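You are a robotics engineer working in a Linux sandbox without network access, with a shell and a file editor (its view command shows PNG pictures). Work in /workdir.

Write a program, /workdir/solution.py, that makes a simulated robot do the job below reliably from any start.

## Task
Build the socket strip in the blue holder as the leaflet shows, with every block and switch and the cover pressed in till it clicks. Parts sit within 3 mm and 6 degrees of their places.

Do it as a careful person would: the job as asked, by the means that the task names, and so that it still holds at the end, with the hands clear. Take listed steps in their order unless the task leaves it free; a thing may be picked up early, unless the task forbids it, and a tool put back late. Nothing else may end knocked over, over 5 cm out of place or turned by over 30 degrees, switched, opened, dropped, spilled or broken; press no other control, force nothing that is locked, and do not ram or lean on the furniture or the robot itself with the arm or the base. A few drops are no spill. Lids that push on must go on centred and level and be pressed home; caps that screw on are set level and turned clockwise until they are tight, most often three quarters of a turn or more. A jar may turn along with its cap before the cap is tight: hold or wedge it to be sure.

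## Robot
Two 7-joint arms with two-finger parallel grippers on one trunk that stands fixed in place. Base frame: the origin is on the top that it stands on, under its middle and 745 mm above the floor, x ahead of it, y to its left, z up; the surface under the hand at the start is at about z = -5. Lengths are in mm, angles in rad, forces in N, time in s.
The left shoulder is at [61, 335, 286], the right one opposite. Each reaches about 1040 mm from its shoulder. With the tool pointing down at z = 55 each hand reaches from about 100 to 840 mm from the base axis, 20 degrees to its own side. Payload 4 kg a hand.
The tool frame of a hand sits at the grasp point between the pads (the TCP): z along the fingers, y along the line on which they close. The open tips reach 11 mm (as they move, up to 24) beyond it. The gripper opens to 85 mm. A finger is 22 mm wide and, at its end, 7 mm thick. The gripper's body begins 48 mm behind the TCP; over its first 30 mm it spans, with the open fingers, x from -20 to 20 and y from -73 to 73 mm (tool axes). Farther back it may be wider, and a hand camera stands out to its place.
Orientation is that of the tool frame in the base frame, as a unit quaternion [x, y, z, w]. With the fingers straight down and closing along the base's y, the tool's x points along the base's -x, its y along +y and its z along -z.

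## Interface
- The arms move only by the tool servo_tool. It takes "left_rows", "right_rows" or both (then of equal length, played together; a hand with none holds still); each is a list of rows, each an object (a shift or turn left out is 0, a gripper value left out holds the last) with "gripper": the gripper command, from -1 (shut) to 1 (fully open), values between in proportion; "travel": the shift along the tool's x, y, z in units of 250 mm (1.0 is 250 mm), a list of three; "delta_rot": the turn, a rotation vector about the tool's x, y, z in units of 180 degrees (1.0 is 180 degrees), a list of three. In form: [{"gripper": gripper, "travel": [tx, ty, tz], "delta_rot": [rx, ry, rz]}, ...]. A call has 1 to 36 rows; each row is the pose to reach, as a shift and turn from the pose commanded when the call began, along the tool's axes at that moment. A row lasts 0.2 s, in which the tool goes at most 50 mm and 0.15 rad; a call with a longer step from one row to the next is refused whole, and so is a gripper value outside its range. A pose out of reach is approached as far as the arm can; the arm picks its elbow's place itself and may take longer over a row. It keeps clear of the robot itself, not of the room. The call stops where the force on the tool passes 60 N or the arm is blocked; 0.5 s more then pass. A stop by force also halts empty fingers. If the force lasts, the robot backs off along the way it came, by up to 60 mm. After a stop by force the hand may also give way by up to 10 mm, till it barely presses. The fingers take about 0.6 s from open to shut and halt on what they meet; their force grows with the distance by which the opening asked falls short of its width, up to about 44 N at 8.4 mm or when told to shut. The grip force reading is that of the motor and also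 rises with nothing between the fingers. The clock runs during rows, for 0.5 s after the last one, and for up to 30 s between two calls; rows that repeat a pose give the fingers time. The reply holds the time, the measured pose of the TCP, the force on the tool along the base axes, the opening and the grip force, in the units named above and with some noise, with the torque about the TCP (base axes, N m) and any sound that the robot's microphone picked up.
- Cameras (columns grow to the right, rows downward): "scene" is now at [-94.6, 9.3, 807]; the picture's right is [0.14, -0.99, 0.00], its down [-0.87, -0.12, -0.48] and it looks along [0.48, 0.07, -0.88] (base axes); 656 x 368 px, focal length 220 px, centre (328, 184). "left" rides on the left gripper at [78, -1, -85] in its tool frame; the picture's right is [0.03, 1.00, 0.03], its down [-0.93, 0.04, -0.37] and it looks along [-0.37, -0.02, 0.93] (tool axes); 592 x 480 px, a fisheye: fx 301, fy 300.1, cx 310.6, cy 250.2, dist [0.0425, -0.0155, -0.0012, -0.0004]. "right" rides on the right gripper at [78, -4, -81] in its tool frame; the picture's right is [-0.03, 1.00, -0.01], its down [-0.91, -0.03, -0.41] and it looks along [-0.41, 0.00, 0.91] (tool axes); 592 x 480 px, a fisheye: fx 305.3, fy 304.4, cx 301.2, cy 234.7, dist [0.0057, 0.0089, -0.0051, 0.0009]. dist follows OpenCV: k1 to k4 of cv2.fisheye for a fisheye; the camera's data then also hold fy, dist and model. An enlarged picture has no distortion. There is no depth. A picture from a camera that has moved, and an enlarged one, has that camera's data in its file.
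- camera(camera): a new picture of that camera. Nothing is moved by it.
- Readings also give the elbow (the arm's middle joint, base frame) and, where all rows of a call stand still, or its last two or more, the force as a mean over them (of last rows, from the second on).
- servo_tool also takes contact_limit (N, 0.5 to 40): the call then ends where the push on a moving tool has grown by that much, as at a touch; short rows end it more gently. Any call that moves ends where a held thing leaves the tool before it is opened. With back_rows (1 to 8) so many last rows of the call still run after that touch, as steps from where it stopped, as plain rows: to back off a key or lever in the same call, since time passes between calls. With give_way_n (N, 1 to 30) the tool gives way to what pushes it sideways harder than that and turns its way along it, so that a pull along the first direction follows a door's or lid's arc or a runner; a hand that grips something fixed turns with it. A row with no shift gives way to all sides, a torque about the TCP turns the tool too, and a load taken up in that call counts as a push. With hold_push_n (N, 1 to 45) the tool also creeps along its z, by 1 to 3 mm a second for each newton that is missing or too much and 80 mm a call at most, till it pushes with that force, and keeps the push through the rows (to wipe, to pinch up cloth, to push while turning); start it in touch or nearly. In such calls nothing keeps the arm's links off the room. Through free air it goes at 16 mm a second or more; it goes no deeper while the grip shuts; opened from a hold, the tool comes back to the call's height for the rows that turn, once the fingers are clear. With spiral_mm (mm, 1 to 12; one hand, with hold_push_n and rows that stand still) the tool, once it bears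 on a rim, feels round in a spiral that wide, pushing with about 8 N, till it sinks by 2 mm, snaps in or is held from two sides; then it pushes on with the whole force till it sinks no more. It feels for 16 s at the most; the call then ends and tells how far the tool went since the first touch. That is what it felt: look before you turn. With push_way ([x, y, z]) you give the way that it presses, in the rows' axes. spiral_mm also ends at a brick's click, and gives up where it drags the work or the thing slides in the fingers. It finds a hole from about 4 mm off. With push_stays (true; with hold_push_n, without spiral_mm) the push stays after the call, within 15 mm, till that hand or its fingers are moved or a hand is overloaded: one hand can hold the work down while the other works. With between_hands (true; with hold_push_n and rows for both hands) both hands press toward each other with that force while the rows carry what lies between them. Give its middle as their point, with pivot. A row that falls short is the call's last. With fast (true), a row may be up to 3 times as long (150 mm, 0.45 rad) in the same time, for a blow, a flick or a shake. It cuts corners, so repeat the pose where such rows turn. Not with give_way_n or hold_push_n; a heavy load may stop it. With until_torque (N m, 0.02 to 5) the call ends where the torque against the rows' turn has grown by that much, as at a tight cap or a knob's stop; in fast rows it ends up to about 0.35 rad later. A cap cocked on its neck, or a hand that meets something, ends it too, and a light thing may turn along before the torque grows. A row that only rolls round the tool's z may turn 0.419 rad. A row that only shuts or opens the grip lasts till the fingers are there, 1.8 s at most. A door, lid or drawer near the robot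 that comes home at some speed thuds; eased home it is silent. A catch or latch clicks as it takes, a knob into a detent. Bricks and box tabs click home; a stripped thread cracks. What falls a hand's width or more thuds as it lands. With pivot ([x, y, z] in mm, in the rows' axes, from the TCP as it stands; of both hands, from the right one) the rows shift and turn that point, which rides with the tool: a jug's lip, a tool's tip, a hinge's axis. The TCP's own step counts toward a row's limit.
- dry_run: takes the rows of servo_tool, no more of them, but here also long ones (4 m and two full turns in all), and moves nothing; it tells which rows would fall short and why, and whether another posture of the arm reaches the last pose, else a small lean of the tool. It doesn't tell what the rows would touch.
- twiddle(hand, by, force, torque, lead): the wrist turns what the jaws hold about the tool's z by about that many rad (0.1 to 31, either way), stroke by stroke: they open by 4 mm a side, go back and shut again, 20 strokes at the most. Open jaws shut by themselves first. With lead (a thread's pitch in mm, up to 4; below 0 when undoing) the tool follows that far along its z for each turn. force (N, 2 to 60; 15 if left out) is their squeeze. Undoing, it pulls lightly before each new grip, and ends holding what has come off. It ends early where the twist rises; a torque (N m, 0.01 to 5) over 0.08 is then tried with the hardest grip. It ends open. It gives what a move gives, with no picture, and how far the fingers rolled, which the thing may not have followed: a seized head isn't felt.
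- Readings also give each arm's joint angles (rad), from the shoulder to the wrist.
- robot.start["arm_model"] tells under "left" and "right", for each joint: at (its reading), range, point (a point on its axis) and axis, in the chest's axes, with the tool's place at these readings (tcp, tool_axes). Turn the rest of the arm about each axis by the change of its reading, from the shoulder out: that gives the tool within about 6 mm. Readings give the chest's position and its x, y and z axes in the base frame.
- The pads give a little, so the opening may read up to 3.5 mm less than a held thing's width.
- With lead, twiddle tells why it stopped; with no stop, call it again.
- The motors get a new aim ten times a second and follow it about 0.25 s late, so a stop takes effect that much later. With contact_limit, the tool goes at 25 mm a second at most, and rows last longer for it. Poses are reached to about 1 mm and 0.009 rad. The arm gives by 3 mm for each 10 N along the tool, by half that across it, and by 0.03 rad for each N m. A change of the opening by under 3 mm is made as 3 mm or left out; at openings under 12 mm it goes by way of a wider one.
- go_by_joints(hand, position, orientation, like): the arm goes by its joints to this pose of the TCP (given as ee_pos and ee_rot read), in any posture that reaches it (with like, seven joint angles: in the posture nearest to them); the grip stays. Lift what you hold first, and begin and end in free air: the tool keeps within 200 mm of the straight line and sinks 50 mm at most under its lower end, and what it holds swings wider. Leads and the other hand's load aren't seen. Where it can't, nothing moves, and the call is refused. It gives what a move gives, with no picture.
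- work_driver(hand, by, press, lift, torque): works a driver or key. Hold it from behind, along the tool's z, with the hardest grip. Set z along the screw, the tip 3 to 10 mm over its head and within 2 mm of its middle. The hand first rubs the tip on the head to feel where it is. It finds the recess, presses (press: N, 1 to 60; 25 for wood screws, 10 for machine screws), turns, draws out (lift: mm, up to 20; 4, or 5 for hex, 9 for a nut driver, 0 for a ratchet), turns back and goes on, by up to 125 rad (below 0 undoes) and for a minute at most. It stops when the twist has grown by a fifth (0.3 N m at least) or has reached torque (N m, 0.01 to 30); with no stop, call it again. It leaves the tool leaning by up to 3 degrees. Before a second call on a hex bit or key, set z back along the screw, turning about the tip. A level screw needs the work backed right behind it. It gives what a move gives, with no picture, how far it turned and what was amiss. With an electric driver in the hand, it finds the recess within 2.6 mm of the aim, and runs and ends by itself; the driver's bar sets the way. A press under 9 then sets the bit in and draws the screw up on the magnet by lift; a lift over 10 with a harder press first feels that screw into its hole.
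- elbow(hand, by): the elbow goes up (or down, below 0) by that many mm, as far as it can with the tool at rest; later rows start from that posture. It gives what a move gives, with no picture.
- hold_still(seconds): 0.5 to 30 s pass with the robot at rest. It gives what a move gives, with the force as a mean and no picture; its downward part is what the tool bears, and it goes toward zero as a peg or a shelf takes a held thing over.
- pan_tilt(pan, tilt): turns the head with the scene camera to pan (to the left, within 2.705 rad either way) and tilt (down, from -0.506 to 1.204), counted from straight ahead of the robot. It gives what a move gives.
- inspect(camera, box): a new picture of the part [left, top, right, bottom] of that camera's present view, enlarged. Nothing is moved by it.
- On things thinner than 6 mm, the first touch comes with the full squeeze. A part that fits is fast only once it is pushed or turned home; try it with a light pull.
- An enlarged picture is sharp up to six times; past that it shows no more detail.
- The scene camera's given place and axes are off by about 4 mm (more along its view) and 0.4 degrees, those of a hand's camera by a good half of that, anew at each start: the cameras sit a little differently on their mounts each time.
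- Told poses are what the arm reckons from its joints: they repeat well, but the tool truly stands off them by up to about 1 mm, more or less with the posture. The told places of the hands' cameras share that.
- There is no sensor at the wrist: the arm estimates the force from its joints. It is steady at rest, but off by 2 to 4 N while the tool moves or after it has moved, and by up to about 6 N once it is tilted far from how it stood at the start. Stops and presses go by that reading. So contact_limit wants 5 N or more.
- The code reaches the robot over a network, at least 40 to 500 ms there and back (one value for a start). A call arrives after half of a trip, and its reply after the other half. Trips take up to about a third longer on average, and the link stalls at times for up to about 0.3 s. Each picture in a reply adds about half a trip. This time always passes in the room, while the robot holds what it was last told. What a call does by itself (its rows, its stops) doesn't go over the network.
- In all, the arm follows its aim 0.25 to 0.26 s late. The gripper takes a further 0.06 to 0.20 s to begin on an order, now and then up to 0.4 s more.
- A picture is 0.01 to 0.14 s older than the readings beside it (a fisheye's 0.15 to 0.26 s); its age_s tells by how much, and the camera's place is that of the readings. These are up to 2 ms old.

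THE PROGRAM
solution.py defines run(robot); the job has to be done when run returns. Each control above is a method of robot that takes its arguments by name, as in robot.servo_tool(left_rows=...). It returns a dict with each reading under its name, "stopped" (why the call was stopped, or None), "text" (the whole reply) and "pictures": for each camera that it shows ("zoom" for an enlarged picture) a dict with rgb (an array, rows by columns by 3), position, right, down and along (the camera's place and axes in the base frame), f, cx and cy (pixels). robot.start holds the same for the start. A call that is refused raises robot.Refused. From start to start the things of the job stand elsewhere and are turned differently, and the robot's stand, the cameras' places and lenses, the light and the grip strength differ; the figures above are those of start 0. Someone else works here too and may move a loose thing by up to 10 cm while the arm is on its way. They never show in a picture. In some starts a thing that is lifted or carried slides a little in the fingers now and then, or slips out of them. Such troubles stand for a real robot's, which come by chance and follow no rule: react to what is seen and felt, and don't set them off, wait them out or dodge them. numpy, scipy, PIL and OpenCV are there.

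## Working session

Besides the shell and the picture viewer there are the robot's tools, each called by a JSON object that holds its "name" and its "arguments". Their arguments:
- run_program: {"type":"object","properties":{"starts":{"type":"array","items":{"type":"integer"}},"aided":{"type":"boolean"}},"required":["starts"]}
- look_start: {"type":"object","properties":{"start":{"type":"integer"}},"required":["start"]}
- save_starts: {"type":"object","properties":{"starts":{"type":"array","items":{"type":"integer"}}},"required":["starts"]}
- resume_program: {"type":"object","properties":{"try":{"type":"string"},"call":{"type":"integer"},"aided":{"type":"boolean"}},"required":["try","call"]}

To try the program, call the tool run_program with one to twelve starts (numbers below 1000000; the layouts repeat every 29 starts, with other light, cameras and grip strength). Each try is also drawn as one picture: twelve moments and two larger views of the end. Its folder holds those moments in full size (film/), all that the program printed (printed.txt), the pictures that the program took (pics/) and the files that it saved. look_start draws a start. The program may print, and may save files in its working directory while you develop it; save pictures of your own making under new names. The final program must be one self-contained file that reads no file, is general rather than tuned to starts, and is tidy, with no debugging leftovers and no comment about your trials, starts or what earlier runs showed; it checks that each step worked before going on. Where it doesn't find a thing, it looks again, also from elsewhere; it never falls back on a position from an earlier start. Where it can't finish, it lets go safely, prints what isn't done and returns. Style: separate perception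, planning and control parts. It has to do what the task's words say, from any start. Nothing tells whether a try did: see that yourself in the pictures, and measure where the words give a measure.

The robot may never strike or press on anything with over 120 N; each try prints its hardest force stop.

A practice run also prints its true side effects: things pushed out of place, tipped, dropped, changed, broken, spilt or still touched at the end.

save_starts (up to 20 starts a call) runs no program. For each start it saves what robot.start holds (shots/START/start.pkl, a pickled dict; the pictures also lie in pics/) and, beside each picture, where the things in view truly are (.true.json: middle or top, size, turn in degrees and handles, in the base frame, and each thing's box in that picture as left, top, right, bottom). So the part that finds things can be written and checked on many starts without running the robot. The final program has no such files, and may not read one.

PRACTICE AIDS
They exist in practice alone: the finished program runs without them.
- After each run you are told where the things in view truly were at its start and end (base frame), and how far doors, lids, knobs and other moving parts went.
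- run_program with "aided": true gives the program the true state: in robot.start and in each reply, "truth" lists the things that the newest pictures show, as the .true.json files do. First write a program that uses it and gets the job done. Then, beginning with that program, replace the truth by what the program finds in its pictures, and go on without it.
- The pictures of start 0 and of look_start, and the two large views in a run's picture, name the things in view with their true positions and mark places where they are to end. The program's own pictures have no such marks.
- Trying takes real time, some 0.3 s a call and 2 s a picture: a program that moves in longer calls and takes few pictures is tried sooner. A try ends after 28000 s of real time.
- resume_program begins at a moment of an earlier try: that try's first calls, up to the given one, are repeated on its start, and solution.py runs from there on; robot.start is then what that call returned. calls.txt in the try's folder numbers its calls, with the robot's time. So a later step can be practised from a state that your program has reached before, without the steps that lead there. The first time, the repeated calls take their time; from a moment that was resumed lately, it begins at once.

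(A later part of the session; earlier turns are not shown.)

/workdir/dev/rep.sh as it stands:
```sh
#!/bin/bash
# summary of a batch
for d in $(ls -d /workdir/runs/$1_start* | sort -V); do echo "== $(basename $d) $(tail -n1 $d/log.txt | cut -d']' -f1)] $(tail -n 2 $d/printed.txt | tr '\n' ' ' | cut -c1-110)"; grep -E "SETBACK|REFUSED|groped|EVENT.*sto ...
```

{"name": "run_program", "arguments": {"starts": [178,179,181,182,183,184,185,186,187,188,189,190]}}

```text
start 178: the program ran to its end; ended at 1938 s after 1009 calls; force stops 0; side effects: none; picture: runs/072_start178/film.png
truly, at the start (base frame, mm): brass contact rail middle [316.0, 274.0, 9.0], turned -86.0 degrees; brass contact rail middle [350.0, 276.0, 9.0], turned -86.0 degrees; mains connector middle [299.0, -8.0, 6.0], turned -29.0 degrees; fuse carrier middle [143.0, -50.0, 1.0], turned -112.0 degrees; overload breaker middle [154.0, 20.0, 4.0], turned -7.0 degrees; pilot lamp middle [110.0, 60.0, 1.0], turned -129.0 degrees; red rocker switch middle [255.0, -26.0, 2.0], turned -59.0 degrees; outlet block middle [156.0, 470.0, 12.0], turned 123.0 degrees; yellow rocker switch middle [249.0, -234.0, 2.0], turned 159.0 degrees; outlet block middle [405.0, 10.0, 12.0], turned -140.0 degrees; green rocker switch middle [324.0, 61.0, 2.0], turned 108.0 degrees; outlet block middle [164.0, -164.0, 12.0], turned 2.0 degrees; blue rocker switch middle [279.0, -186.0, 2.0], turned 69.0 degrees; outlet block middle [405.0, -190.0, 12.0], turned 66.0 degrees; charger block middle [348.0, -44.0, 5.0], turned 2.0 degrees; socket strip cover middle [414.0, 247.0, 11.0], turned -88.0 degrees
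truly, at the end (base frame, mm): brass contact rail middle [269.0, 271.0, 13.0], turned -86.0 degrees; brass contact rail middle [224.0, 268.0, 13.0], turned -86.0 degrees; mains connector middle [236.0, 435.0, 20.0], turned -86.0 degrees; fuse carrier middle [237.0, 413.0, 20.0], turned 94.0 degrees; overload breaker middle [238.0, 393.0, 21.0], turned 94.0 degrees; pilot lamp middle [240.0, 374.0, 20.0], turned 94.0 degrees; red rocker switch middle [241.0, 355.0, 21.0], turned -86.0 degrees; outlet block middle [255.0, 137.0, 20.0], turned 94.0 degrees; yellow rocker switch middle [245.0, 293.0, 21.0], turned 95.0 degrees; outlet block middle [243.0, 324.0, 20.0], turned -86.0 degrees; green rocker switch middle [249.0, 231.0, 21.0], turned 94.0 degrees; outlet block middle [247.0, 262.0, 20.0], turned 94.0 degrees; blue rocker switch middle [253.0, 168.0, 21.0], turned 94.0 degrees; outlet block middle [251.0, 200.0, 21.0], turned 94.0 degrees; charger block middle [258.0, 104.0, 20.0], turned 95.0 degrees; socket strip cover middle [247.0, 270.0, 19.0], turned -86.0 degrees
The socket strip is built.

start 179: the program ran to its end; ended at 1620 s after 980 calls; force stops 0; side effects: none; picture: runs/072_start179/film.png
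truly, at the start (base frame, mm): brass contact rail middle [333.0, 110.0, 5.0], turned -92.0 degrees; brass contact rail middle [367.0, 109.0, 5.0], turned -92.0 degrees; mains connector middle [245.0, -213.0, 2.0], turned 100.0 degrees; fuse carrier middle [478.0, -402.0, -3.0], turned -38.0 degrees; overload breaker middle [133.0, -195.0, 0.0], turned 131.0 degrees; pilot lamp middle [485.0, -340.0, -3.0], turned 179.0 degrees; red rocker switch middle [130.0, -80.0, -2.0], turned -91.0 degrees; outlet block middle [364.0, 316.0, 8.0], turned 2.0 degrees; yellow rocker switch middle [374.0, -302.0, -2.0], turned 16.0 degrees; outlet block middle [339.0, -259.0, 8.0], turned -130.0 degrees; green rocker switch middle [203.0, -137.0, -2.0], turned 18.0 degrees; outlet block middle [345.0, -185.0, 8.0], turned 11.0 degrees; blue rocker switch middle [450.0, -194.0, -2.0], turned -157.0 degrees; outlet block middle [457.0, -243.0, 8.0], turned 179.0 degrees; charger block middle [269.0, -302.0, 1.0], turned 85.0 degrees; socket strip cover middle [444.0, 84.0, 8.0], turned -89.0 degrees
truly, at the end (base frame, mm): brass contact rail middle [240.0, 114.0, 9.0], turned -92.0 degrees; brass contact rail middle [286.0, 112.0, 9.0], turned -92.0 degrees; mains connector middle [269.0, 282.0, 16.0], turned 88.0 degrees; fuse carrier middle [269.0, 260.0, 16.0], turned 88.0 degrees; overload breaker middle [268.0, 240.0, 18.0], turned -92.0 degrees; pilot lamp middle [267.0, 220.0, 16.0], turned 88.0 degrees; red rocker switch middle [266.0, 201.0, 18.0], turned 88.0 degrees; outlet block middle [261.0, 42.0, 16.0], turned -92.0 degrees; yellow rocker switch middle [264.0, 137.0, 18.0], turned -92.0 degrees; outlet block middle [265.0, 169.0, 17.0], turned -92.0 degrees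; green rocker switch middle [262.0, 74.0, 18.0], turned 88.0 degrees; outlet block middle [263.0, 106.0, 17.0], turned 88.0 degrees; blue rocker switch middle [259.0, 10.0, 18.0], turned 88.0 degrees; outlet block middle [258.0, -22.0, 16.0], turned 89.0 degrees; charger block middle [257.0, -57.0, 16.0], turned -92.0 degrees; socket strip cover middle [263.0, 113.0, 16.0], turned -92.0 degrees
The socket strip is built.

start 181: the program ran to its end; ended at 1884 s after 1119 calls; force stops 0; side effects: none; picture: runs/072_start181/film.png
truly, at the start (base frame, mm): brass contact rail middle [318.0, 167.0, 11.0], turned -93.0 degrees; brass contact rail middle [350.0, 165.0, 11.0], turned -93.0 degrees; mains connector middle [442.0, -109.0, 8.0], turned -178.0 degrees; fuse carrier middle [473.0, 9.0, 4.0], turned 73.0 degrees; overload breaker middle [167.0, -31.0, 6.0], turned 22.0 degrees; pilot lamp middle [494.0, 133.0, 4.0], turned -92.0 degrees; red rocker switch middle [229.0, -252.0, 5.0], turned -122.0 degrees; outlet block middle [378.0, 372.0, 14.0], turned -108.0 degrees; yellow rocker switch middle [265.0, -79.0, 5.0], turned -18.0 degrees; outlet block middle [357.0, -174.0, 14.0], turned 105.0 degrees; green rocker switch middle [315.0, -66.0, 5.0], turned -56.0 degrees; outlet block middle [48.0, -152.0, 14.0], turned -109.0 degrees; blue rocker switch middle [147.0, -114.0, 5.0], turned 129.0 degrees; outlet block middle [349.0, -250.0, 14.0], turned -69.0 degrees; charger block middle [57.0, -244.0, 7.0], turned -69.0 degrees; socket strip cover middle [402.0, 152.0, 14.0], turned -91.0 degrees
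truly, at the end (base frame, mm): brass contact rail middle [227.0, 172.0, 15.0], turned -93.0 degrees; brass contact rail middle [268.0, 169.0, 15.0], turned -93.0 degrees; mains connector middle [256.0, 325.0, 21.0], turned -94.0 degrees; fuse carrier middle [254.0, 304.0, 22.0], turned 87.0 degrees; overload breaker middle [254.0, 286.0, 23.0], turned 87.0 degrees; pilot lamp middle [253.0, 267.0, 22.0], turned -93.0 degrees; red rocker switch middle [252.0, 251.0, 23.0], turned -93.0 degrees; outlet block middle [244.0, 105.0, 22.0], turned -93.0 degrees; yellow rocker switch middle [249.0, 193.0, 23.0], turned -93.0 degrees; outlet block middle [247.0, 163.0, 21.0], turned 87.0 degrees; green rocker switch middle [245.0, 134.0, 23.0], turned -93.0 degrees; outlet block middle [241.0, 47.0, 21.0], turned -93.0 degrees; blue rocker switch middle [243.0, 76.0, 23.0], turned 87.0 degrees; outlet block middle [250.0, 222.0, 21.0], turned 88.0 degrees; charger block middle [239.0, 15.0, 21.0], turned -93.0 degrees; socket strip cover middle [248.0, 170.0, 21.0], turned -93.0 degrees
The socket strip is built.

start 182: the program ran to its end; ended at 2049 s after 1048 calls; force stops 0; side effects: none; picture: runs/072_start182/film.png
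truly, at the start (base frame, mm): brass contact rail middle [299.0, 250.0, 7.0], turned -94.0 degrees; brass contact rail middle [331.0, 248.0, 7.0], turned -94.0 degrees; mains connector middle [157.0, -152.0, 4.0], turned 134.0 degrees; fuse carrier middle [80.0, -106.0, 0.0], turned -34.0 degrees; overload breaker middle [195.0, -43.0, 3.0], turned 21.0 degrees; pilot lamp middle [204.0, 34.0, 0.0], turned -23.0 degrees; red rocker switch middle [487.0, -170.0, 1.0], turned 26.0 degrees; outlet block middle [214.0, 492.0, 10.0], turned -115.0 degrees; yellow rocker switch middle [124.0, -250.0, 1.0], turned -94.0 degrees; outlet block middle [356.0, 10.0, 10.0], turned 55.0 degrees; green rocker switch middle [104.0, 48.0, 1.0], turned 101.0 degrees; outlet block middle [283.0, -14.0, 10.0], turned 178.0 degrees; blue rocker switch middle [310.0, -92.0, 1.0], turned 11.0 degrees; outlet block middle [284.0, -163.0, 10.0], turned 113.0 degrees; charger block middle [354.0, -190.0, 3.0], turned -123.0 degrees; socket strip cover middle [420.0, 235.0, 10.0], turned -98.0 degrees
truly, at the end (base frame, mm): brass contact rail middle [249.0, 254.0, 11.0], turned -94.0 degrees; brass contact rail middle [207.0, 257.0, 11.0], turned -94.0 degrees; mains connector middle [239.0, 411.0, 18.0], turned 86.0 degrees; overload breaker middle [237.0, 372.0, 19.0], turned 86.0 degrees; pilot lamp middle [235.0, 354.0, 18.0], turned 176.0 degrees; red rocker switch middle [234.0, 337.0, 19.0], turned 86.0 degrees; outlet block middle [228.0, 249.0, 18.0], turned -94.0 degrees; outlet block middle [232.0, 307.0, 18.0], turned 86.0 degrees; green rocker switch middle [225.0, 219.0, 19.0], turned -94.0 degrees; outlet block middle [219.0, 131.0, 18.0], turned -94.0 degrees;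 blue rocker switch middle [221.0, 161.0, 19.0], turned -94.0 degrees; outlet block middle [223.0, 190.0, 18.0], turned 85.0 degrees; charger block middle [217.0, 100.0, 18.0], turned -94.0 degrees; socket strip cover middle [228.0, 256.0, 17.0], turned -94.0 degrees; green banded branch middle [207.0, -477.0, 37.0], turned 134.0 degrees; blue banded branch middle [306.0, -492.0, 37.0], turned 61.0 degrees
The socket strip is built.

start 183: the program ran to its end; ended at 1715 s after 1008 calls; force stops 0; side effects: none; picture: runs/072_start183/film.png
truly, at the start (base frame, mm): brass contact rail middle [307.0, 239.0, 7.0], turned -84.0 degrees; brass contact rail middle [341.0, 243.0, 7.0], turned -84.0 degrees; mains connector middle [374.0, -10.0, 4.0], turned 154.0 degrees; fuse carrier middle [203.0, -43.0, -1.0], turned -124.0 degrees; overload breaker middle [72.0, -154.0, 2.0], turned -107.0 degrees; pilot lamp middle [154.0, 16.0, -1.0], turned 87.0 degrees; red rocker switch middle [264.0, -240.0, 1.0], turned 24.0 degrees; outlet block middle [312.0, 431.0, 10.0], turned 8.0 degrees; yellow rocker switch middle [262.0, -126.0, 1.0], turned -146.0 degrees; outlet block middle [461.0, -111.0, 10.0], turned 99.0 degrees; green rocker switch middle [437.0, 12.0, 1.0], turned -28.0 degrees; outlet block middle [398.0, -105.0, 10.0], turned 170.0 degrees; blue rocker switch middle [401.0, -175.0, 1.0], turned -122.0 degrees; outlet block middle [426.0, -233.0, 10.0], turned -23.0 degrees; charger block middle [322.0, -92.0, 3.0], turned 50.0 degrees; socket strip cover middle [422.0, 235.0, 10.0], turned -91.0 degrees
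truly, at the end (base frame, mm): brass contact rail middle [260.0, 235.0, 11.0], turned -84.0 degrees; brass contact rail middle [215.0, 230.0, 11.0], turned -84.0 degrees; mains connector middle [220.0, 400.0, 19.0], turned -84.0 degrees; fuse carrier middle [222.0, 378.0, 19.0], turned 96.0 degrees; overload breaker middle [224.0, 358.0, 21.0], turned 96.0 degrees; pilot lamp middle [226.0, 338.0, 19.0], turned 95.0 degrees; red rocker switch middle [228.0, 319.0, 20.0], turned -84.0 degrees; outlet block middle [231.0, 287.0, 19.0], turned 96.0 degrees; yellow rocker switch middle [235.0, 256.0, 21.0], turned -85.0 degrees; outlet block middle [252.0, 97.0, 19.0], turned 96.0 degrees; green rocker switch middle [242.0, 193.0, 21.0], turned -84.0 degrees; outlet block middle [238.0, 224.0, 19.0], turned 96.0 degrees; blue rocker switch middle [248.0, 129.0, 20.0], turned 96.0 degrees; outlet block middle [245.0, 161.0, 19.0], turned -84.0 degrees; charger block middle [255.0, 63.0, 18.0], turned -84.0 degrees; socket strip cover middle [237.0, 232.0, 18.0], turned -84.0 degrees
The socket strip is built.

start 184: the program ran to its end; ended at 1708 s after 1058 calls; force stops 0; side effects: none; picture: runs/072_start184/film.png
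truly, at the start (base frame, mm): brass contact rail middle [355.0, 378.0, 4.0], turned -95.0 degrees; brass contact rail middle [386.0, 375.0, 4.0], turned -95.0 degrees; mains connector middle [486.0, 607.0, 1.0], turned 168.0 degrees; fuse carrier middle [212.0, -124.0, -3.0], turned -5.0 degrees; overload breaker middle [352.0, 126.0, -1.0], turned 135.0 degrees; pilot lamp middle [318.0, 71.0, -3.0], turned -145.0 degrees; red rocker switch middle [283.0, 19.0, -2.0], turned -87.0 degrees; outlet block middle [394.0, 194.0, 7.0], turned -38.0 degrees; yellow rocker switch middle [260.0, 165.0, -2.0], turned -5.0 degrees; outlet block middle [228.0, 12.0, 7.0], turned -88.0 degrees; green rocker switch middle [204.0, 71.0, -2.0], turned 110.0 degrees; outlet block middle [141.0, -55.0, 7.0], turned -159.0 degrees; blue rocker switch middle [254.0, -74.0, -2.0], turned -121.0 degrees; outlet block middle [364.0, 31.0, 7.0], turned 48.0 degrees; charger block middle [400.0, 107.0, 0.0], turned -136.0 degrees; socket strip cover middle [478.0, 376.0, 6.0], turned -89.0 degrees
truly, at the end (base frame, mm): brass contact rail middle [304.0, 383.0, 8.0], turned -95.0 degrees; brass contact rail middle [263.0, 386.0, 8.0], turned 85.0 degrees; mains connector middle [297.0, 537.0, 14.0], turned -95.0 degrees; fuse carrier middle [295.0, 517.0, 14.0], turned -96.0 degrees; overload breaker middle [294.0, 499.0, 16.0], turned -95.0 degrees; pilot lamp middle [292.0, 481.0, 14.0], turned 85.0 degrees; red rocker switch middle [291.0, 464.0, 16.0], turned 85.0 degrees; outlet block middle [273.0, 261.0, 14.0], turned -95.0 degrees; yellow rocker switch middle [286.0, 406.0, 16.0], turned -95.0 degrees; outlet block middle [278.0, 319.0, 14.0], turned -95.0 degrees; green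 rocker switch middle [281.0, 348.0, 16.0], turned 85.0 degrees; outlet block middle [288.0, 435.0, 14.0], turned -95.0 degrees; blue rocker switch middle [276.0, 290.0, 16.0], turned -95.0 degrees; outlet block middle [283.0, 377.0, 14.0], turned 85.0 degrees; charger block middle [271.0, 230.0, 15.0], turned 85.0 degrees; socket strip cover middle [284.0, 384.0, 14.0], turned -95.0 degrees
The socket strip is built.

start 185: the program ran to its end; ended at 1883 s after 1108 calls; force stops 0; side effects: none; picture: runs/072_start185/film.png
truly, at the start (base frame, mm): brass contact rail middle [340.0, 177.0, 7.0], turned -94.0 degrees; brass contact rail middle [374.0, 175.0, 7.0], turned -94.0 degrees; mains connector middle [171.0, -45.0, 4.0], turned -57.0 degrees; fuse carrier middle [403.0, -27.0, -1.0], turned 93.0 degrees; overload breaker middle [174.0, -355.0, 2.0], turned 21.0 degrees; pilot lamp middle [401.0, -103.0, -1.0], turned -87.0 degrees; red rocker switch middle [378.0, -228.0, 0.0], turned 92.0 degrees; outlet block middle [343.0, 382.0, 10.0], turned 100.0 degrees; yellow rocker switch middle [354.0, -316.0, 0.0], turned -50.0 degrees; outlet block middle [229.0, -114.0, 10.0], turned -150.0 degrees; green rocker switch middle [552.0, -265.0, 0.0], turned -15.0 degrees; outlet block middle [429.0, -203.0, 10.0], turned 163.0 degrees; blue rocker switch middle [512.0, -340.0, 0.0], turned -23.0 degrees; outlet block middle [67.0, -122.0, 10.0], turned 22.0 degrees; charger block middle [225.0, -270.0, 3.0], turned 89.0 degrees; socket strip cover middle [460.0, 230.0, 9.0], turned -93.0 degrees
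truly, at the end (base frame, mm): brass contact rail middle [292.0, 179.0, 11.0], turned -94.0 degrees; brass contact rail middle [247.0, 183.0, 11.0], turned -94.0 degrees; mains connector middle [280.0, 348.0, 18.0], turned 86.0 degrees; fuse carrier middle [279.0, 326.0, 18.0], turned 86.0 degrees; pilot lamp middle [276.0, 286.0, 18.0], turned 176.0 degrees; red rocker switch middle [275.0, 268.0, 20.0], turned 86.0 degrees; outlet block middle [261.0, 48.0, 18.0], turned 86.0 degrees; yellow rocker switch middle [271.0, 205.0, 20.0], turned -94.0 degrees; outlet block middle [273.0, 237.0, 18.0], turned -94.0 degrees; green rocker switch middle [267.0, 142.0, 19.0], turned 87.0 degrees; outlet block middle [265.0, 111.0, 18.0], turned 86.0 degrees; blue rocker switch middle [263.0, 79.0, 19.0], turned 87.0 degrees; outlet block middle [269.0, 174.0, 18.0], turned 86.0 degrees; charger block middle [259.0, 14.0, 18.0], turned -94.0 degrees; socket strip cover middle [270.0, 182.0, 17.0], turned -94.0 degrees; green banded branch middle [258.0, -549.0, 33.0], turned 134.0 degrees
The socket strip is built.

start 186: the program ran to its end; ended at 2021 s after 983 calls; force stops 0; side effects: none; picture: runs/072_start186/film.png
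truly, at the start (base frame, mm): brass contact rail middle [331.0, 282.0, 7.0], turned -88.0 degrees; brass contact rail middle [364.0, 284.0, 7.0], turned -88.0 degrees; mains connector middle [333.0, 453.0, 4.0], turned -176.0 degrees; fuse carrier middle [316.0, -37.0, -1.0], turned 83.0 degrees; overload breaker middle [130.0, 69.0, 2.0], turned -57.0 degrees; pilot lamp middle [488.0, -168.0, -1.0], turned 6.0 degrees; red rocker switch middle [214.0, -164.0, 1.0], turned 177.0 degrees; outlet block middle [481.0, -21.0, 10.0], turned -121.0 degrees; yellow rocker switch middle [292.0, -110.0, 1.0], turned -158.0 degrees; outlet block middle [63.0, 136.0, 10.0], turned 5.0 degrees; green rocker switch middle [307.0, 26.0, 1.0], turned 44.0 degrees; outlet block middle [489.0, -97.0, 10.0], turned 2.0 degrees; blue rocker switch middle [438.0, 61.0, 1.0], turned 11.0 degrees; outlet block middle [224.0, -11.0, 10.0], turned 167.0 degrees; charger block middle [125.0, -134.0, 3.0], turned 74.0 degrees; socket strip cover middle [465.0, 280.0, 9.0], turned -84.0 degrees
truly, at the end (base frame, mm): brass contact rail middle [239.0, 278.0, 11.0], turned -88.0 degrees; brass contact rail middle [283.0, 280.0, 11.0], turned -88.0 degrees; mains connector middle [255.0, 440.0, 18.0], turned 93.0 degrees; fuse carrier middle [256.0, 419.0, 18.0], turned 92.0 degrees; overload breaker middle [256.0, 399.0, 19.0], turned -88.0 degrees; pilot lamp middle [257.0, 380.0, 18.0], turned 92.0 degrees; red rocker switch middle [257.0, 363.0, 20.0], turned 92.0 degrees; outlet block middle [266.0, 151.0, 18.0], turned -88.0 degrees; yellow rocker switch middle [260.0, 302.0, 19.0], turned 92.0 degrees; outlet block middle [259.0, 332.0, 18.0], turned -88.0 degrees; green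 rocker switch middle [263.0, 241.0, 20.0], turned 92.0 degrees; outlet block middle [264.0, 211.0, 18.0], turned 92.0 degrees; blue rocker switch middle [265.0, 181.0, 20.0], turned -88.0 degrees; outlet block middle [262.0, 272.0, 18.0], turned -88.0 degrees; charger block middle [268.0, 118.0, 18.0], turned 93.0 degrees; socket strip cover middle [261.0, 279.0, 17.0], turned -88.0 degrees
The socket strip is built.

start 187: the program ran to its end; ended at 1869 s after 1025 calls; force stops 0; side effects: none; picture: runs/072_start187/film.png
truly, at the start (base frame, mm): brass contact rail middle [316.0, 246.0, 6.0], turned -96.0 degrees; brass contact rail middle [351.0, 242.0, 6.0], turned -96.0 degrees; mains connector middle [236.0, -38.0, 3.0], turned 150.0 degrees; fuse carrier middle [236.0, -96.0, -2.0], turned 19.0 degrees; overload breaker middle [378.0, 448.0, 1.0], turned -100.0 degrees; pilot lamp middle [482.0, 228.0, -2.0], turned 89.0 degrees; red rocker switch middle [376.0, -55.0, -1.0], turned 15.0 degrees; outlet block middle [327.0, 69.0, 9.0], turned -101.0 degrees; yellow rocker switch middle [453.0, 15.0, -1.0], turned 84.0 degrees; outlet block middle [88.0, 38.0, 9.0], turned 176.0 degrees; green rocker switch middle [463.0, -73.0, -1.0], turned -44.0 degrees; outlet block middle [123.0, 109.0, 9.0], turned 36.0 degrees; blue rocker switch middle [40.0, -117.0, -1.0], turned -114.0 degrees; outlet block middle [447.0, -217.0, 9.0], turned 144.0 degrees; charger block middle [155.0, -18.0, 2.0], turned 169.0 degrees; socket strip cover middle [412.0, 236.0, 8.0], turned -96.0 degrees
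truly, at the end (base frame, mm): brass contact rail middle [225.0, 255.0, 10.0], turned -96.0 degrees; brass contact rail middle [269.0, 250.0, 10.0], turned -96.0 degrees; mains connector middle [263.0, 417.0, 17.0], turned -96.0 degrees; fuse carrier middle [261.0, 396.0, 17.0], turned 84.0 degrees; overload breaker middle [259.0, 376.0, 18.0], turned 84.0 degrees; pilot lamp middle [257.0, 356.0, 18.0], turned -97.0 degrees; red rocker switch middle [255.0, 338.0, 18.0], turned -95.0 degrees; outlet block middle [240.0, 183.0, 17.0], turned -96.0 degrees; yellow rocker switch middle [249.0, 276.0, 18.0], turned 84.0 degrees; outlet block middle [233.0, 120.0, 17.0], turned 84.0 degrees; green rocker switch middle [243.0, 213.0, 19.0], turned 84.0 degrees; outlet block middle [252.0, 307.0, 17.0], turned 84.0 degrees; blue rocker switch middle [237.0, 152.0, 18.0], turned 84.0 degrees; outlet block middle [246.0, 245.0, 17.0], turned 84.0 degrees; charger block middle [230.0, 87.0, 17.0], turned -96.0 degrees; socket strip cover middle [247.0, 253.0, 16.0], turned -96.0 degrees
The socket strip is built.

start 188: the program ran to its end; ended at 2101 s after 1131 calls; force stops 0; side effects: none; picture: runs/072_start188/film.png
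truly, at the start (base frame, mm): brass contact rail middle [301.0, 225.0, 8.0], turned -91.0 degrees; brass contact rail middle [333.0, 224.0, 8.0], turned -91.0 degrees; mains connector middle [598.0, -175.0, 5.0], turned 179.0 degrees; fuse carrier middle [89.0, -18.0, 0.0], turned -42.0 degrees; overload breaker middle [379.0, -205.0, 3.0], turned -23.0 degrees; pilot lamp middle [168.0, -108.0, 0.0], turned -54.0 degrees; red rocker switch middle [168.0, -256.0, 1.0], turned -96.0 degrees; outlet block middle [361.0, 446.0, 11.0], turned -43.0 degrees; yellow rocker switch middle [258.0, -73.0, 1.0], turned 40.0 degrees; outlet block middle [94.0, -112.0, 11.0], turned 99.0 degrees; green rocker switch middle [192.0, 3.0, 1.0], turned 150.0 degrees; outlet block middle [291.0, -155.0, 11.0], turned 149.0 degrees; blue rocker switch middle [515.0, -203.0, 1.0], turned 53.0 degrees; outlet block middle [95.0, 50.0, 11.0], turned -30.0 degrees; charger block middle [367.0, -270.0, 4.0], turned 69.0 degrees; socket strip cover middle [406.0, 191.0, 10.0], turned -99.0 degrees
truly, at the end (base frame, mm): brass contact rail middle [209.0, 227.0, 12.0], turned -91.0 degrees; brass contact rail middle [252.0, 227.0, 12.0], turned -91.0 degrees; mains connector middle [234.0, 386.0, 18.0], turned -92.0 degrees; fuse carrier middle [234.0, 365.0, 18.0], turned -92.0 degrees; overload breaker middle [233.0, 346.0, 20.0], turned -91.0 degrees; pilot lamp middle [233.0, 327.0, 18.0], turned -91.0 degrees; outlet block middle [228.0, 100.0, 18.0], turned -91.0 degrees; yellow rocker switch middle [231.0, 250.0, 20.0], turned -91.0 degrees; outlet block middle [230.0, 220.0, 19.0], turned 89.0 degrees; green rocker switch middle [230.0, 190.0, 20.0], turned -92.0 degrees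; outlet block middle [232.0, 280.0, 18.0], turned -92.0 degrees; blue rocker switch middle [228.0, 130.0, 20.0], turned 89.0 degrees; outlet block middle [229.0, 160.0, 18.0], turned -92.0 degrees; charger block middle [227.0, 67.0, 18.0], turned -92.0 degrees; socket strip cover middle [230.0, 227.0, 18.0], turned -91.0 degrees; green banded branch middle [251.0, -502.0, 32.0], turned 137.0 degrees
The socket strip is built.

start 189: the program ran to its end; ended at 2606 s after 1309 calls; force stops 0; side effects: none; picture: runs/072_start189/film.png
truly, at the start (base frame, mm): brass contact rail middle [303.0, 218.0, 13.0], turned -89.0 degrees; brass contact rail middle [335.0, 219.0, 13.0], turned -89.0 degrees; mains connector middle [320.0, 428.0, 10.0], turned -6.0 degrees; fuse carrier middle [224.0, -225.0, 5.0], turned 121.0 degrees; overload breaker middle [483.0, -296.0, 8.0], turned 54.0 degrees; pilot lamp middle [314.0, -114.0, 5.0], turned -146.0 degrees; red rocker switch middle [77.0, -89.0, 7.0], turned 118.0 degrees; outlet block middle [112.0, 103.0, 15.0], turned -43.0 degrees; yellow rocker switch middle [115.0, -7.0, 7.0], turned 163.0 degrees; outlet block middle [414.0, 0.0, 15.0], turned 123.0 degrees; green rocker switch middle [352.0, 40.0, 7.0], turned 90.0 degrees; outlet block middle [394.0, -229.0, 15.0], turned 15.0 degrees; blue rocker switch middle [143.0, -329.0, 7.0], turned -66.0 degrees; outlet block middle [263.0, -147.0, 15.0], turned -4.0 degrees; charger block middle [285.0, -246.0, 9.0], turned -102.0 degrees; socket strip cover middle [405.0, 232.0, 15.0], turned 98.0 degrees
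truly, at the end (base frame, mm): brass contact rail middle [211.0, 215.0, 16.0], turned -89.0 degrees; brass contact rail middle [253.0, 217.0, 16.0], turned -89.0 degrees; mains connector middle [228.0, 371.0, 23.0], turned 92.0 degrees; fuse carrier middle [229.0, 351.0, 23.0], turned -88.0 degrees; overload breaker middle [229.0, 333.0, 24.0], turned -88.0 degrees; pilot lamp middle [229.0, 314.0, 23.0], turned -89.0 degrees; red rocker switch middle [230.0, 297.0, 24.0], turned 91.0 degrees; outlet block middle [234.0, 151.0, 23.0], turned -89.0 degrees; yellow rocker switch middle [231.0, 238.0, 24.0], turned 92.0 degrees; outlet block middle [230.0, 268.0, 24.0], turned 92.0 degrees; green rocker switch middle [233.0, 180.0, 24.0], turned -88.0 degrees; outlet block middle [232.0, 209.0, 23.0], turned 91.0 degrees; blue rocker switch middle [234.0, 121.0, 24.0], turned 92.0 degrees; outlet block middle [235.0, 92.0, 23.0], turned 91.0 degrees; charger block middle [236.0, 60.0, 23.0], turned -89.0 degrees; socket strip cover middle [232.0, 216.0, 23.0], turned -88.0 degrees
The socket strip is built.

start 190: the program ran to its end; ended at 1890 s after 1128 calls; force stops 0; side effects: none; picture: runs/072_start190/film.png
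truly, at the start (base frame, mm): brass contact rail middle [300.0, 255.0, 6.0], turned -96.0 degrees; brass contact rail middle [334.0, 252.0, 6.0], turned -96.0 degrees; mains connector middle [390.0, -124.0, 3.0], turned 52.0 degrees; fuse carrier middle [233.0, -10.0, -2.0], turned -134.0 degrees; overload breaker middle [29.0, -176.0, 1.0], turned 106.0 degrees; pilot lamp middle [122.0, -128.0, -2.0], turned -53.0 degrees; red rocker switch middle [210.0, -91.0, -1.0], turned 9.0 degrees; outlet block middle [337.0, 468.0, 9.0], turned -130.0 degrees; yellow rocker switch middle [425.0, 28.0, -1.0], turned 2.0 degrees; outlet block middle [387.0, -345.0, 9.0], turned 132.0 degrees; green rocker switch middle [137.0, 1.0, -1.0], turned -174.0 degrees; outlet block middle [338.0, 17.0, 9.0], turned -46.0 degrees; blue rocker switch middle [50.0, -86.0, -1.0], turned -133.0 degrees; outlet block middle [344.0, -188.0, 9.0], turned 58.0 degrees; charger block middle [177.0, -238.0, 2.0], turned -91.0 degrees; socket strip cover middle [442.0, 243.0, 8.0], turned -102.0 degrees
truly, at the end (base frame, mm): brass contact rail middle [253.0, 260.0, 10.0], turned -96.0 degrees; brass contact rail middle [208.0, 265.0, 10.0], turned -96.0 degrees; mains connector middle [247.0, 428.0, 17.0], turned -96.0 degrees; fuse carrier middle [245.0, 406.0, 17.0], turned 84.0 degrees; pilot lamp middle [241.0, 367.0, 17.0], turned 84.0 degrees; red rocker switch middle [239.0, 349.0, 19.0], turned -95.0 degrees; outlet block middle [236.0, 317.0, 17.0], turned -96.0 degrees; yellow rocker switch middle [233.0, 286.0, 18.0], turned -95.0 degrees; outlet block middle [223.0, 192.0, 17.0], turned 84.0 degrees; green rocker switch middle [226.0, 224.0, 18.0], turned -96.0 degrees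; outlet block middle [229.0, 255.0, 17.0], turned -96.0 degrees; blue rocker switch middle [220.0, 161.0, 18.0], turned -96.0 degrees; outlet block middle [217.0, 130.0, 17.0], turned 84.0 degrees; charger block middle [213.0, 96.0, 17.0], turned -95.0 degrees; socket strip cover middle [230.0, 263.0, 16.0], turned -96.0 degrees; blue banded branch middle [285.0, -487.0, 35.0], turned 59.0 degrees
The socket strip is built.
```

```bash
cd /workdir && rm -rf runs/071* && cp -r src /tmp/src_072 && bash dev/rep.sh 072 30 110 | grep -vE "groped.*True|sank and|snapped|EVENT.*(snap|click)" | cut -c1-125; grep -h -B1 -A1 " further " runs/072*/log.txt | sed -E 's/^\[[^]]*\]//; s/ +/ /g' | tr '\n' ' ' | sed 's/ -- rail//g; s/ -- /\n/g' | cut -c1-150; for d in runs/072*; do echo -n "$(grep -c 'EVENT.*snap' $d/log.txt) "; done
```

```text
== 072_start178 [1931 1980 c1006] The socket strip is built. 
[151 243 c53] EVENT stopped in row 3 (left hand): the held thing left the tool
[250 377 c98] groped [-0.48  0.96 -1.67] False
[334 473 c149] groped [-1.58 -2.16 -1.08] False
[603 695 c273] REFUSED go_by_joints it found no way there; nothing moved
[603 695 c273] REFUSED go_by_joints it found no way there; nothing moved
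[1930 1979 c1005] EVENT stopped in row 3 (left hand): the held thing left the tool
== 072_start179 [1614 1793 c979] The socket strip is built. 
[1612 1792 c978] EVENT stopped in row 4 (right hand): the held thing left the tool
== 072_start181 [1878 2016 c1117] The socket strip is built. 
[421 541 c247] SETBACK the fingers missed the fuse
[671 765 c355] groped [-1.13  1.09  4.7 ] False
[886 944 c477] REFUSED go_by_joints it found no way there; nothing moved
[1877 2016 c1116] EVENT stopped in row 4 (left hand): the held thing left the tool
== 072_start182 [2042 2049 c1047] The socket strip is built. 
[2017 2013 c1032] groped [0.45 0.71 1.33] False
[2040 2046 c1046] EVENT stopped in row 1 (right hand): the held thing left the tool
== 072_start183 [1709 1798 c1007] The socket strip is built. 
== 072_start184 [1704 1844 c1056] The socket strip is built. 
[514 606 c295] groped [-0.34 -1.99  5.96] False
[801 867 c474] groped [ 0.21 -1.68 -0.46] False
[1483 1587 c908] REFUSED go_by_joints it found no way there; nothing moved
[1702 1844 c1055] EVENT stopped in row 4 (left hand): the held thing left the tool
== 072_start185 [1877 2043 c1107] The socket strip is built. 
[291 411 c161] SETBACK the fingers missed the mains
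== 072_start186 [2014 1991 c981] The socket strip is built. 
[576 622 c260] REFUSED go_by_joints it found no way there; nothing moved
[875 883 c396] groped [-0.97 -0.51  4.23] False
== 072_start187 [1859 1942 c1021] The socket strip is built. 
[231 338 c96] groped [-0.99  0.62 -1.3 ] False
[301 417 c144] groped [ 0.38 -2.63 -0.81] False
[542 626 c277] REFUSED go_by_joints it found no way there; nothing moved
[845 905 c430] groped [-0.41 -1.25  5.01] False
[1812 1892 c988] REFUSED go_by_joints it found no way there; nothing moved
[1812 1892 c988] REFUSED go_by_joints it found no way there; nothing moved
== 072_start188 [2093 2177 c1129] The socket strip is built. 
[274 399 c143] groped [-0.71 -0.08 -1.19] False
[552 656 c286] REFUSED go_by_joints it found no way there; nothing moved
[568 670 c292] EVENT stopped in row 6 (left hand): the held thing left the tool
[572 673 c295] SETBACK the left arm fell short: stopped in row 6 (left hand): the held thing left the tool
[2092 2176 c1128] EVENT stopped in row 4 (right hand): the held thing left the tool
== 072_start189 [2600 2624 c1304] The socket strip is built. 
[930 964 c493] groped [ 0.36 -0.59  3.33] False
[1486 1534 c779] SETBACK the yellow switch is not where it was
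[1615 1643 c820] SETBACK the yellow switch is not where it was
[1735 1742 c862] SETBACK the yellow switch is not where it was
[2019 2003 c1004] REFUSED go_by_joints it found no way there; nothing moved
[2114 2113 c1059] REFUSED go_by_joints it found no way there; nothing moved
[2120 2115 c1060] REFUSED go_by_joints it found no way there; nothing moved
[2122 2116 c1061] REFUSED go_by_joints it found no way there; nothing moved
[2123 2117 c1062] SETBACK the right arm fell short: out of reach
[2598 2624 c1303] EVENT stopped in row 3 (left hand): the held thing left the tool
== 072_start190 [1882 2022 c1123] The socket strip is built. 
[249 365 c142] groped [-0.28 -0.79 -0.48] False
[364 476 c213] REFUSED go_by_joints it found no way there; nothing moved
[367 478 c214] REFUSED go_by_joints it found no way there; nothing moved
[497 595 c290] REFUSED go_by_joints it found no way there; nothing moved
[1881 2021 c1122] EVENT stopped in row 5 (right hand): the held thing left the tool
 insert 11.86 1.86 [0.22 0.26 4.33]  further [0.32 0.26 4.33]  groped [-0.48 0.96 -1.67] False
 insert 11.86 1.86 [ 0.62 -0.46 4.12]  further [ 0.72 -0.46 4.02]  EVENT servo_tool stopped in row 2 (right hand): it sank and bears again, or is held
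 insert 11.87 1.87 [ 0.11 -0.28 3.8 ]  further [ 0.11 -0.28 3.8 ]  EVENT servo_tool stopped in row 2 (right hand): it sank and bears again, or is held
 insert 11.87 1.87 [ 0.08 -1.23 4.49]  further [ 0.08 -1.13 4.49]  EVENT servo_tool stopped in row 2 (right hand): it sank and bears again, or is held
 insert 11.39 1.39 [0.29 1.32 3.41]  further [0.29 1.32 3.31]  EVENT servo_tool stopped in row 2 (left hand): it sank and bears again, or is held from
 insert 11.89 1.89 [ 0.12 -0.59 4.72]  further [ 0.12 -0.59 4.62]  EVENT servo_tool stopped in row 2 (right hand): it sank and bears again, or is held
14 14 14 14 14 13 14 14 14 14 14 14 
```

```bash
cd /workdir && for s in 182 185 183; do awk '/ -- /{p=$NF} p=="lamp"' runs/072_start$s/log.txt | grep -E "faces|route|confirm|SETB" | sed -E 's/^\[[^]]*\]//; s/ +/ /g' | cut -c1-150; echo; done
```

```text
 keep k034confirm
 faces [(0.61, 0.56, 180), (0.61, 0.56, 180), (0.53, 0.53, 90)]
 confirm lamp 1 0.87 [-0.62 -0.27 -0. ] 179.57 False at [203.4 33.68 -0.15]
 keep k035confirm
 faces [(0.75, 0.61, 90), (0.75, 0.61, 0), (0.7, 0.6, 180)]
 confirm lamp 2 0.85 [0.57 0.71 0. ] 90.0 True at [203.97 34.39 -0.15]
 route lamp 121.54 42 [('l', 40, 11, 11, 204, 34), ('l', 50, 11, 11, 398, -74), ('r', 0, 11, 9, 398, -74), ('r', 0, 11, 9, 235, 353)]
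 keep k036confirm
 faces [(1.19, 0.81, 0), (0.99, 0.81, 90), (0.77, 0.78, 180)]
 confirm lamp 1 0.88 [0.23 0.15 0. ] 0.38 True at [204.19 34.54 -0.15]
 route lamp 63.58 2 [('r', 0, 11, 9, 398, -74), ('r', 0, 11, 9, 235, 353)]
 keep k038confirm
 faces [(1.19, 0.81, 1), (0.99, 0.81, 89), (0.79, 0.79, 180)]
 confirm lamp 1 0.85 [ 0.33 -1.1 -0. ] 0.83 True at [398.33 -75.1 10.24]

 keep k037confirm
 faces [(0.99, 0.81, 90), (0.99, 0.81, 0), (0.93, 0.8, 180)]
 confirm lamp 1 0.89 [ 0.74 1.06 -0. ] 90.0 True at [ 401.58 -102.03 -1.55]
 route lamp 156.27 24 [('l', 27, 12, 8, 402, -102), ('l', 63, 12, 8, 326, -146), ('l', 20, 12, 9, 326, -146), ('l', 20, 12, 9, 276, 286)]
 keep k038confirm
 faces [(1.23, 0.82, 0), (1.03, 0.82, 90), (0.85, 0.8, 180)]
 confirm lamp 1 0.9 [-1.01 -0.66 0. ] 0.1 True at [ 400.57 -102.69 -1.55]
 route lamp 72.13 2 [('l', 20, 12, 9, 326, -146), ('l', 20, 12, 9, 276, 286)]
 keep k040confirm
 faces [(1.25, 0.86, 0), (1.05, 0.86, 90), (0.81, 0.83, 180)]
 confirm lamp 1 0.9 [ 0.34 -0.6 -0. ] 0.14 True at [ 326.34 -146.6 9.6 ]

 keep k032confirm
 faces [(0.83, 0.65, 90), (0.83, 0.65, 0), (0.75, 0.66, 180)]
 confirm lamp 1 0.86 [-0.69 0.04 0. ] 0.45 True at [154.26 15.67 -1.23]
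 route lamp 153.38 9 [('r', 33, 12, 8, 154, 16), ('r', 57, 12, 8, 254, -38), ('r', 0, 12, 7, 254, -38), ('r', 0, 12, 7, 227, 338)]
 keep k033confirm
 faces [(1.15, 0.8, 0), (0.95, 0.8, 90), (0.88, 0.8, 180)]
 confirm lamp 1 0.83 [1.01 0.42 0. ] 0.1 True at [155.27 16.09 -1.23]
 route lamp 52.55 2 [('r', 0, 12, 7, 254, -38), ('r', 0, 12, 7, 227, 338)]
 keep k035confirm
 faces [(1.24, 0.85, 0), (1.04, 0.85, 90), (0.83, 0.83, 180)]
 confirm lamp 1 0.89 [ 0.46 -1.44 -0. ] 0.21 True at [254.46 -39.44 10.06]
```

```bash
cd /workdir && grep -n "SLOT_DRAG" -r src | head && grep -n "def insert" -A70 src/70_build.py | head -140
```

```text
src/70_build.py:10:SLOT_DRAG = 4.0
src/70_build.py:332:            if part in self.bench.rails and inside < arm.tool.p[2] < inside + SLOT_DRAG:
src/70_build.py:333:                arm.move(tool.raised(height - SLOT_DRAG), pace=2.0)
316:    def insert(self, arm, part, leave, hold):
317-        """Lowers a part into the mouth of its seat, and pushes a slender one home if the fingers have room.
318-
319-        A part that has slid down in the fingers is in before the hand is low; to lift it would lift the base."""
320-        tool = self.sight_base(arm, part, leave, hold) @ hold
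321-        rim = entry_height(part, self.bench.scale)
322-        lowest = self.planner.lowest(leave.grasp, tool, np.arange(0, rim - 2.2, 0.5))
323-        if lowest is None:
324-            raise Setback(f"no room to put the {part} in")
325-        height = max(lowest, rim - ENTRY_DEPTHS.get(part.kind, 7.0))
326-        inside = tool.p[2] + (height + 1.2 if part.shape.long else rim - 0.2 * (rim - height))
327-        arm.clicked, all_the_way = False, part.shape.slender and lowest == 0
328-        try:
329-            self.lower(arm, tool.raised(rim + 3))
330-            arm.move(tool.raised(height), pace=2.0)
331-            log('insert', rim, height, arm.tool.p - tool.p)  #dbg
332-            if part in self.bench.rails and inside < arm.tool.p[2] < inside + SLOT_DRAG:
333-                arm.move(tool.raised(height - SLOT_DRAG), pace=2.0)
334-                log('further', arm.tool.p - tool.p)  #dbg
335-            if all_the_way or arm.tool.p[2] > inside:
336-                arm.grope(PRESS_IN_GRIP if all_the_way else NUDGE)
337-                log('groped', arm.tool.p - tool.p, arm.clicked)  #dbg
338-            if not arm.clicked and arm.tool.p[2] > inside:
339-                raise Setback(f"the {part} does not go in")
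340-        except Setback:
341-            if not arm.is_caught():
342-                raise
343-        arm.ease()
344-        part.entered, part.seated = True, arm.clicked and arm.tool.p[2] < tool.p[2] + 3
345-        part.pose = self.bench.seat_of(part) if part.seated else arm.tool @ hold.inverse()
346-
347-    def put_back(self, arm, take, tool, load):
348-        """Returns what is still in the fingers to where it was taken, else lets go low; tells whether it is back."""
349-        back = False
350-        arm.grip(0)
351-        with suppress(Setback):
352-            self.rise(arm)
353-            if not arm.is_empty():
354-                self.steer(arm, take.q, load)
355-                self.lower(arm, tool)
356-                back = True
357-        with suppress(Setback):
358-            if not arm.is_empty() and arm.tool.p[2] > tool.p[2] + CLOSING_IN:
359-                arm.feel(arm.aim.raised(self.bench.table_z + 12 - arm.aim(FINGERTIPS)[2]))
360-        arm.grip(max(take.grasp.opening, arm.opening + 6))
361-        return back
362-
363-    def bear_on(self, thing, height, force):
364-        """Presses on a thing with the fingertips from a height above its seat.
365-
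366-        Tells how far above the seat the thing then stood, and whether it clicked."""
367-        plan = self.planner.press(thing)
368-        if not plan:
369-            raise Setback(f"no way to press on the {thing}")
370-        arm = self.go(plan.grasp.side, plan.q)
371-        self.planner.shun(arm.side, plan.q)
372-        arm.grip(plan.grasp.width)
373-        if thing in self.bench.blocks:
374-            self.bench.confirm_base(arm.look([plan.pose.p], 60), thing.solids())
375-        tool = self.bench.seat_of(thing) @ plan.grasp.hold
376-        try:
377-            self.lower(arm, tool.raised(height))
378-            return arm.push(force, height - LEAST_PROUD).p[2] - tool.p[2], arm.clicked
379-        finally:
380-            self.raise_hands()
381-
382-    def press(self, part):
383-        """Presses a part home, harder and harder till it clicks; a rail only has to lie on the floor of its slot."""
384-        for tries_left in (2, 1, 0):
385-            with suppress(Setback):
386-                force = FAIR_PRESS if part in self.bench.rails and tries_left == 2 else FIRM_PRESS
```

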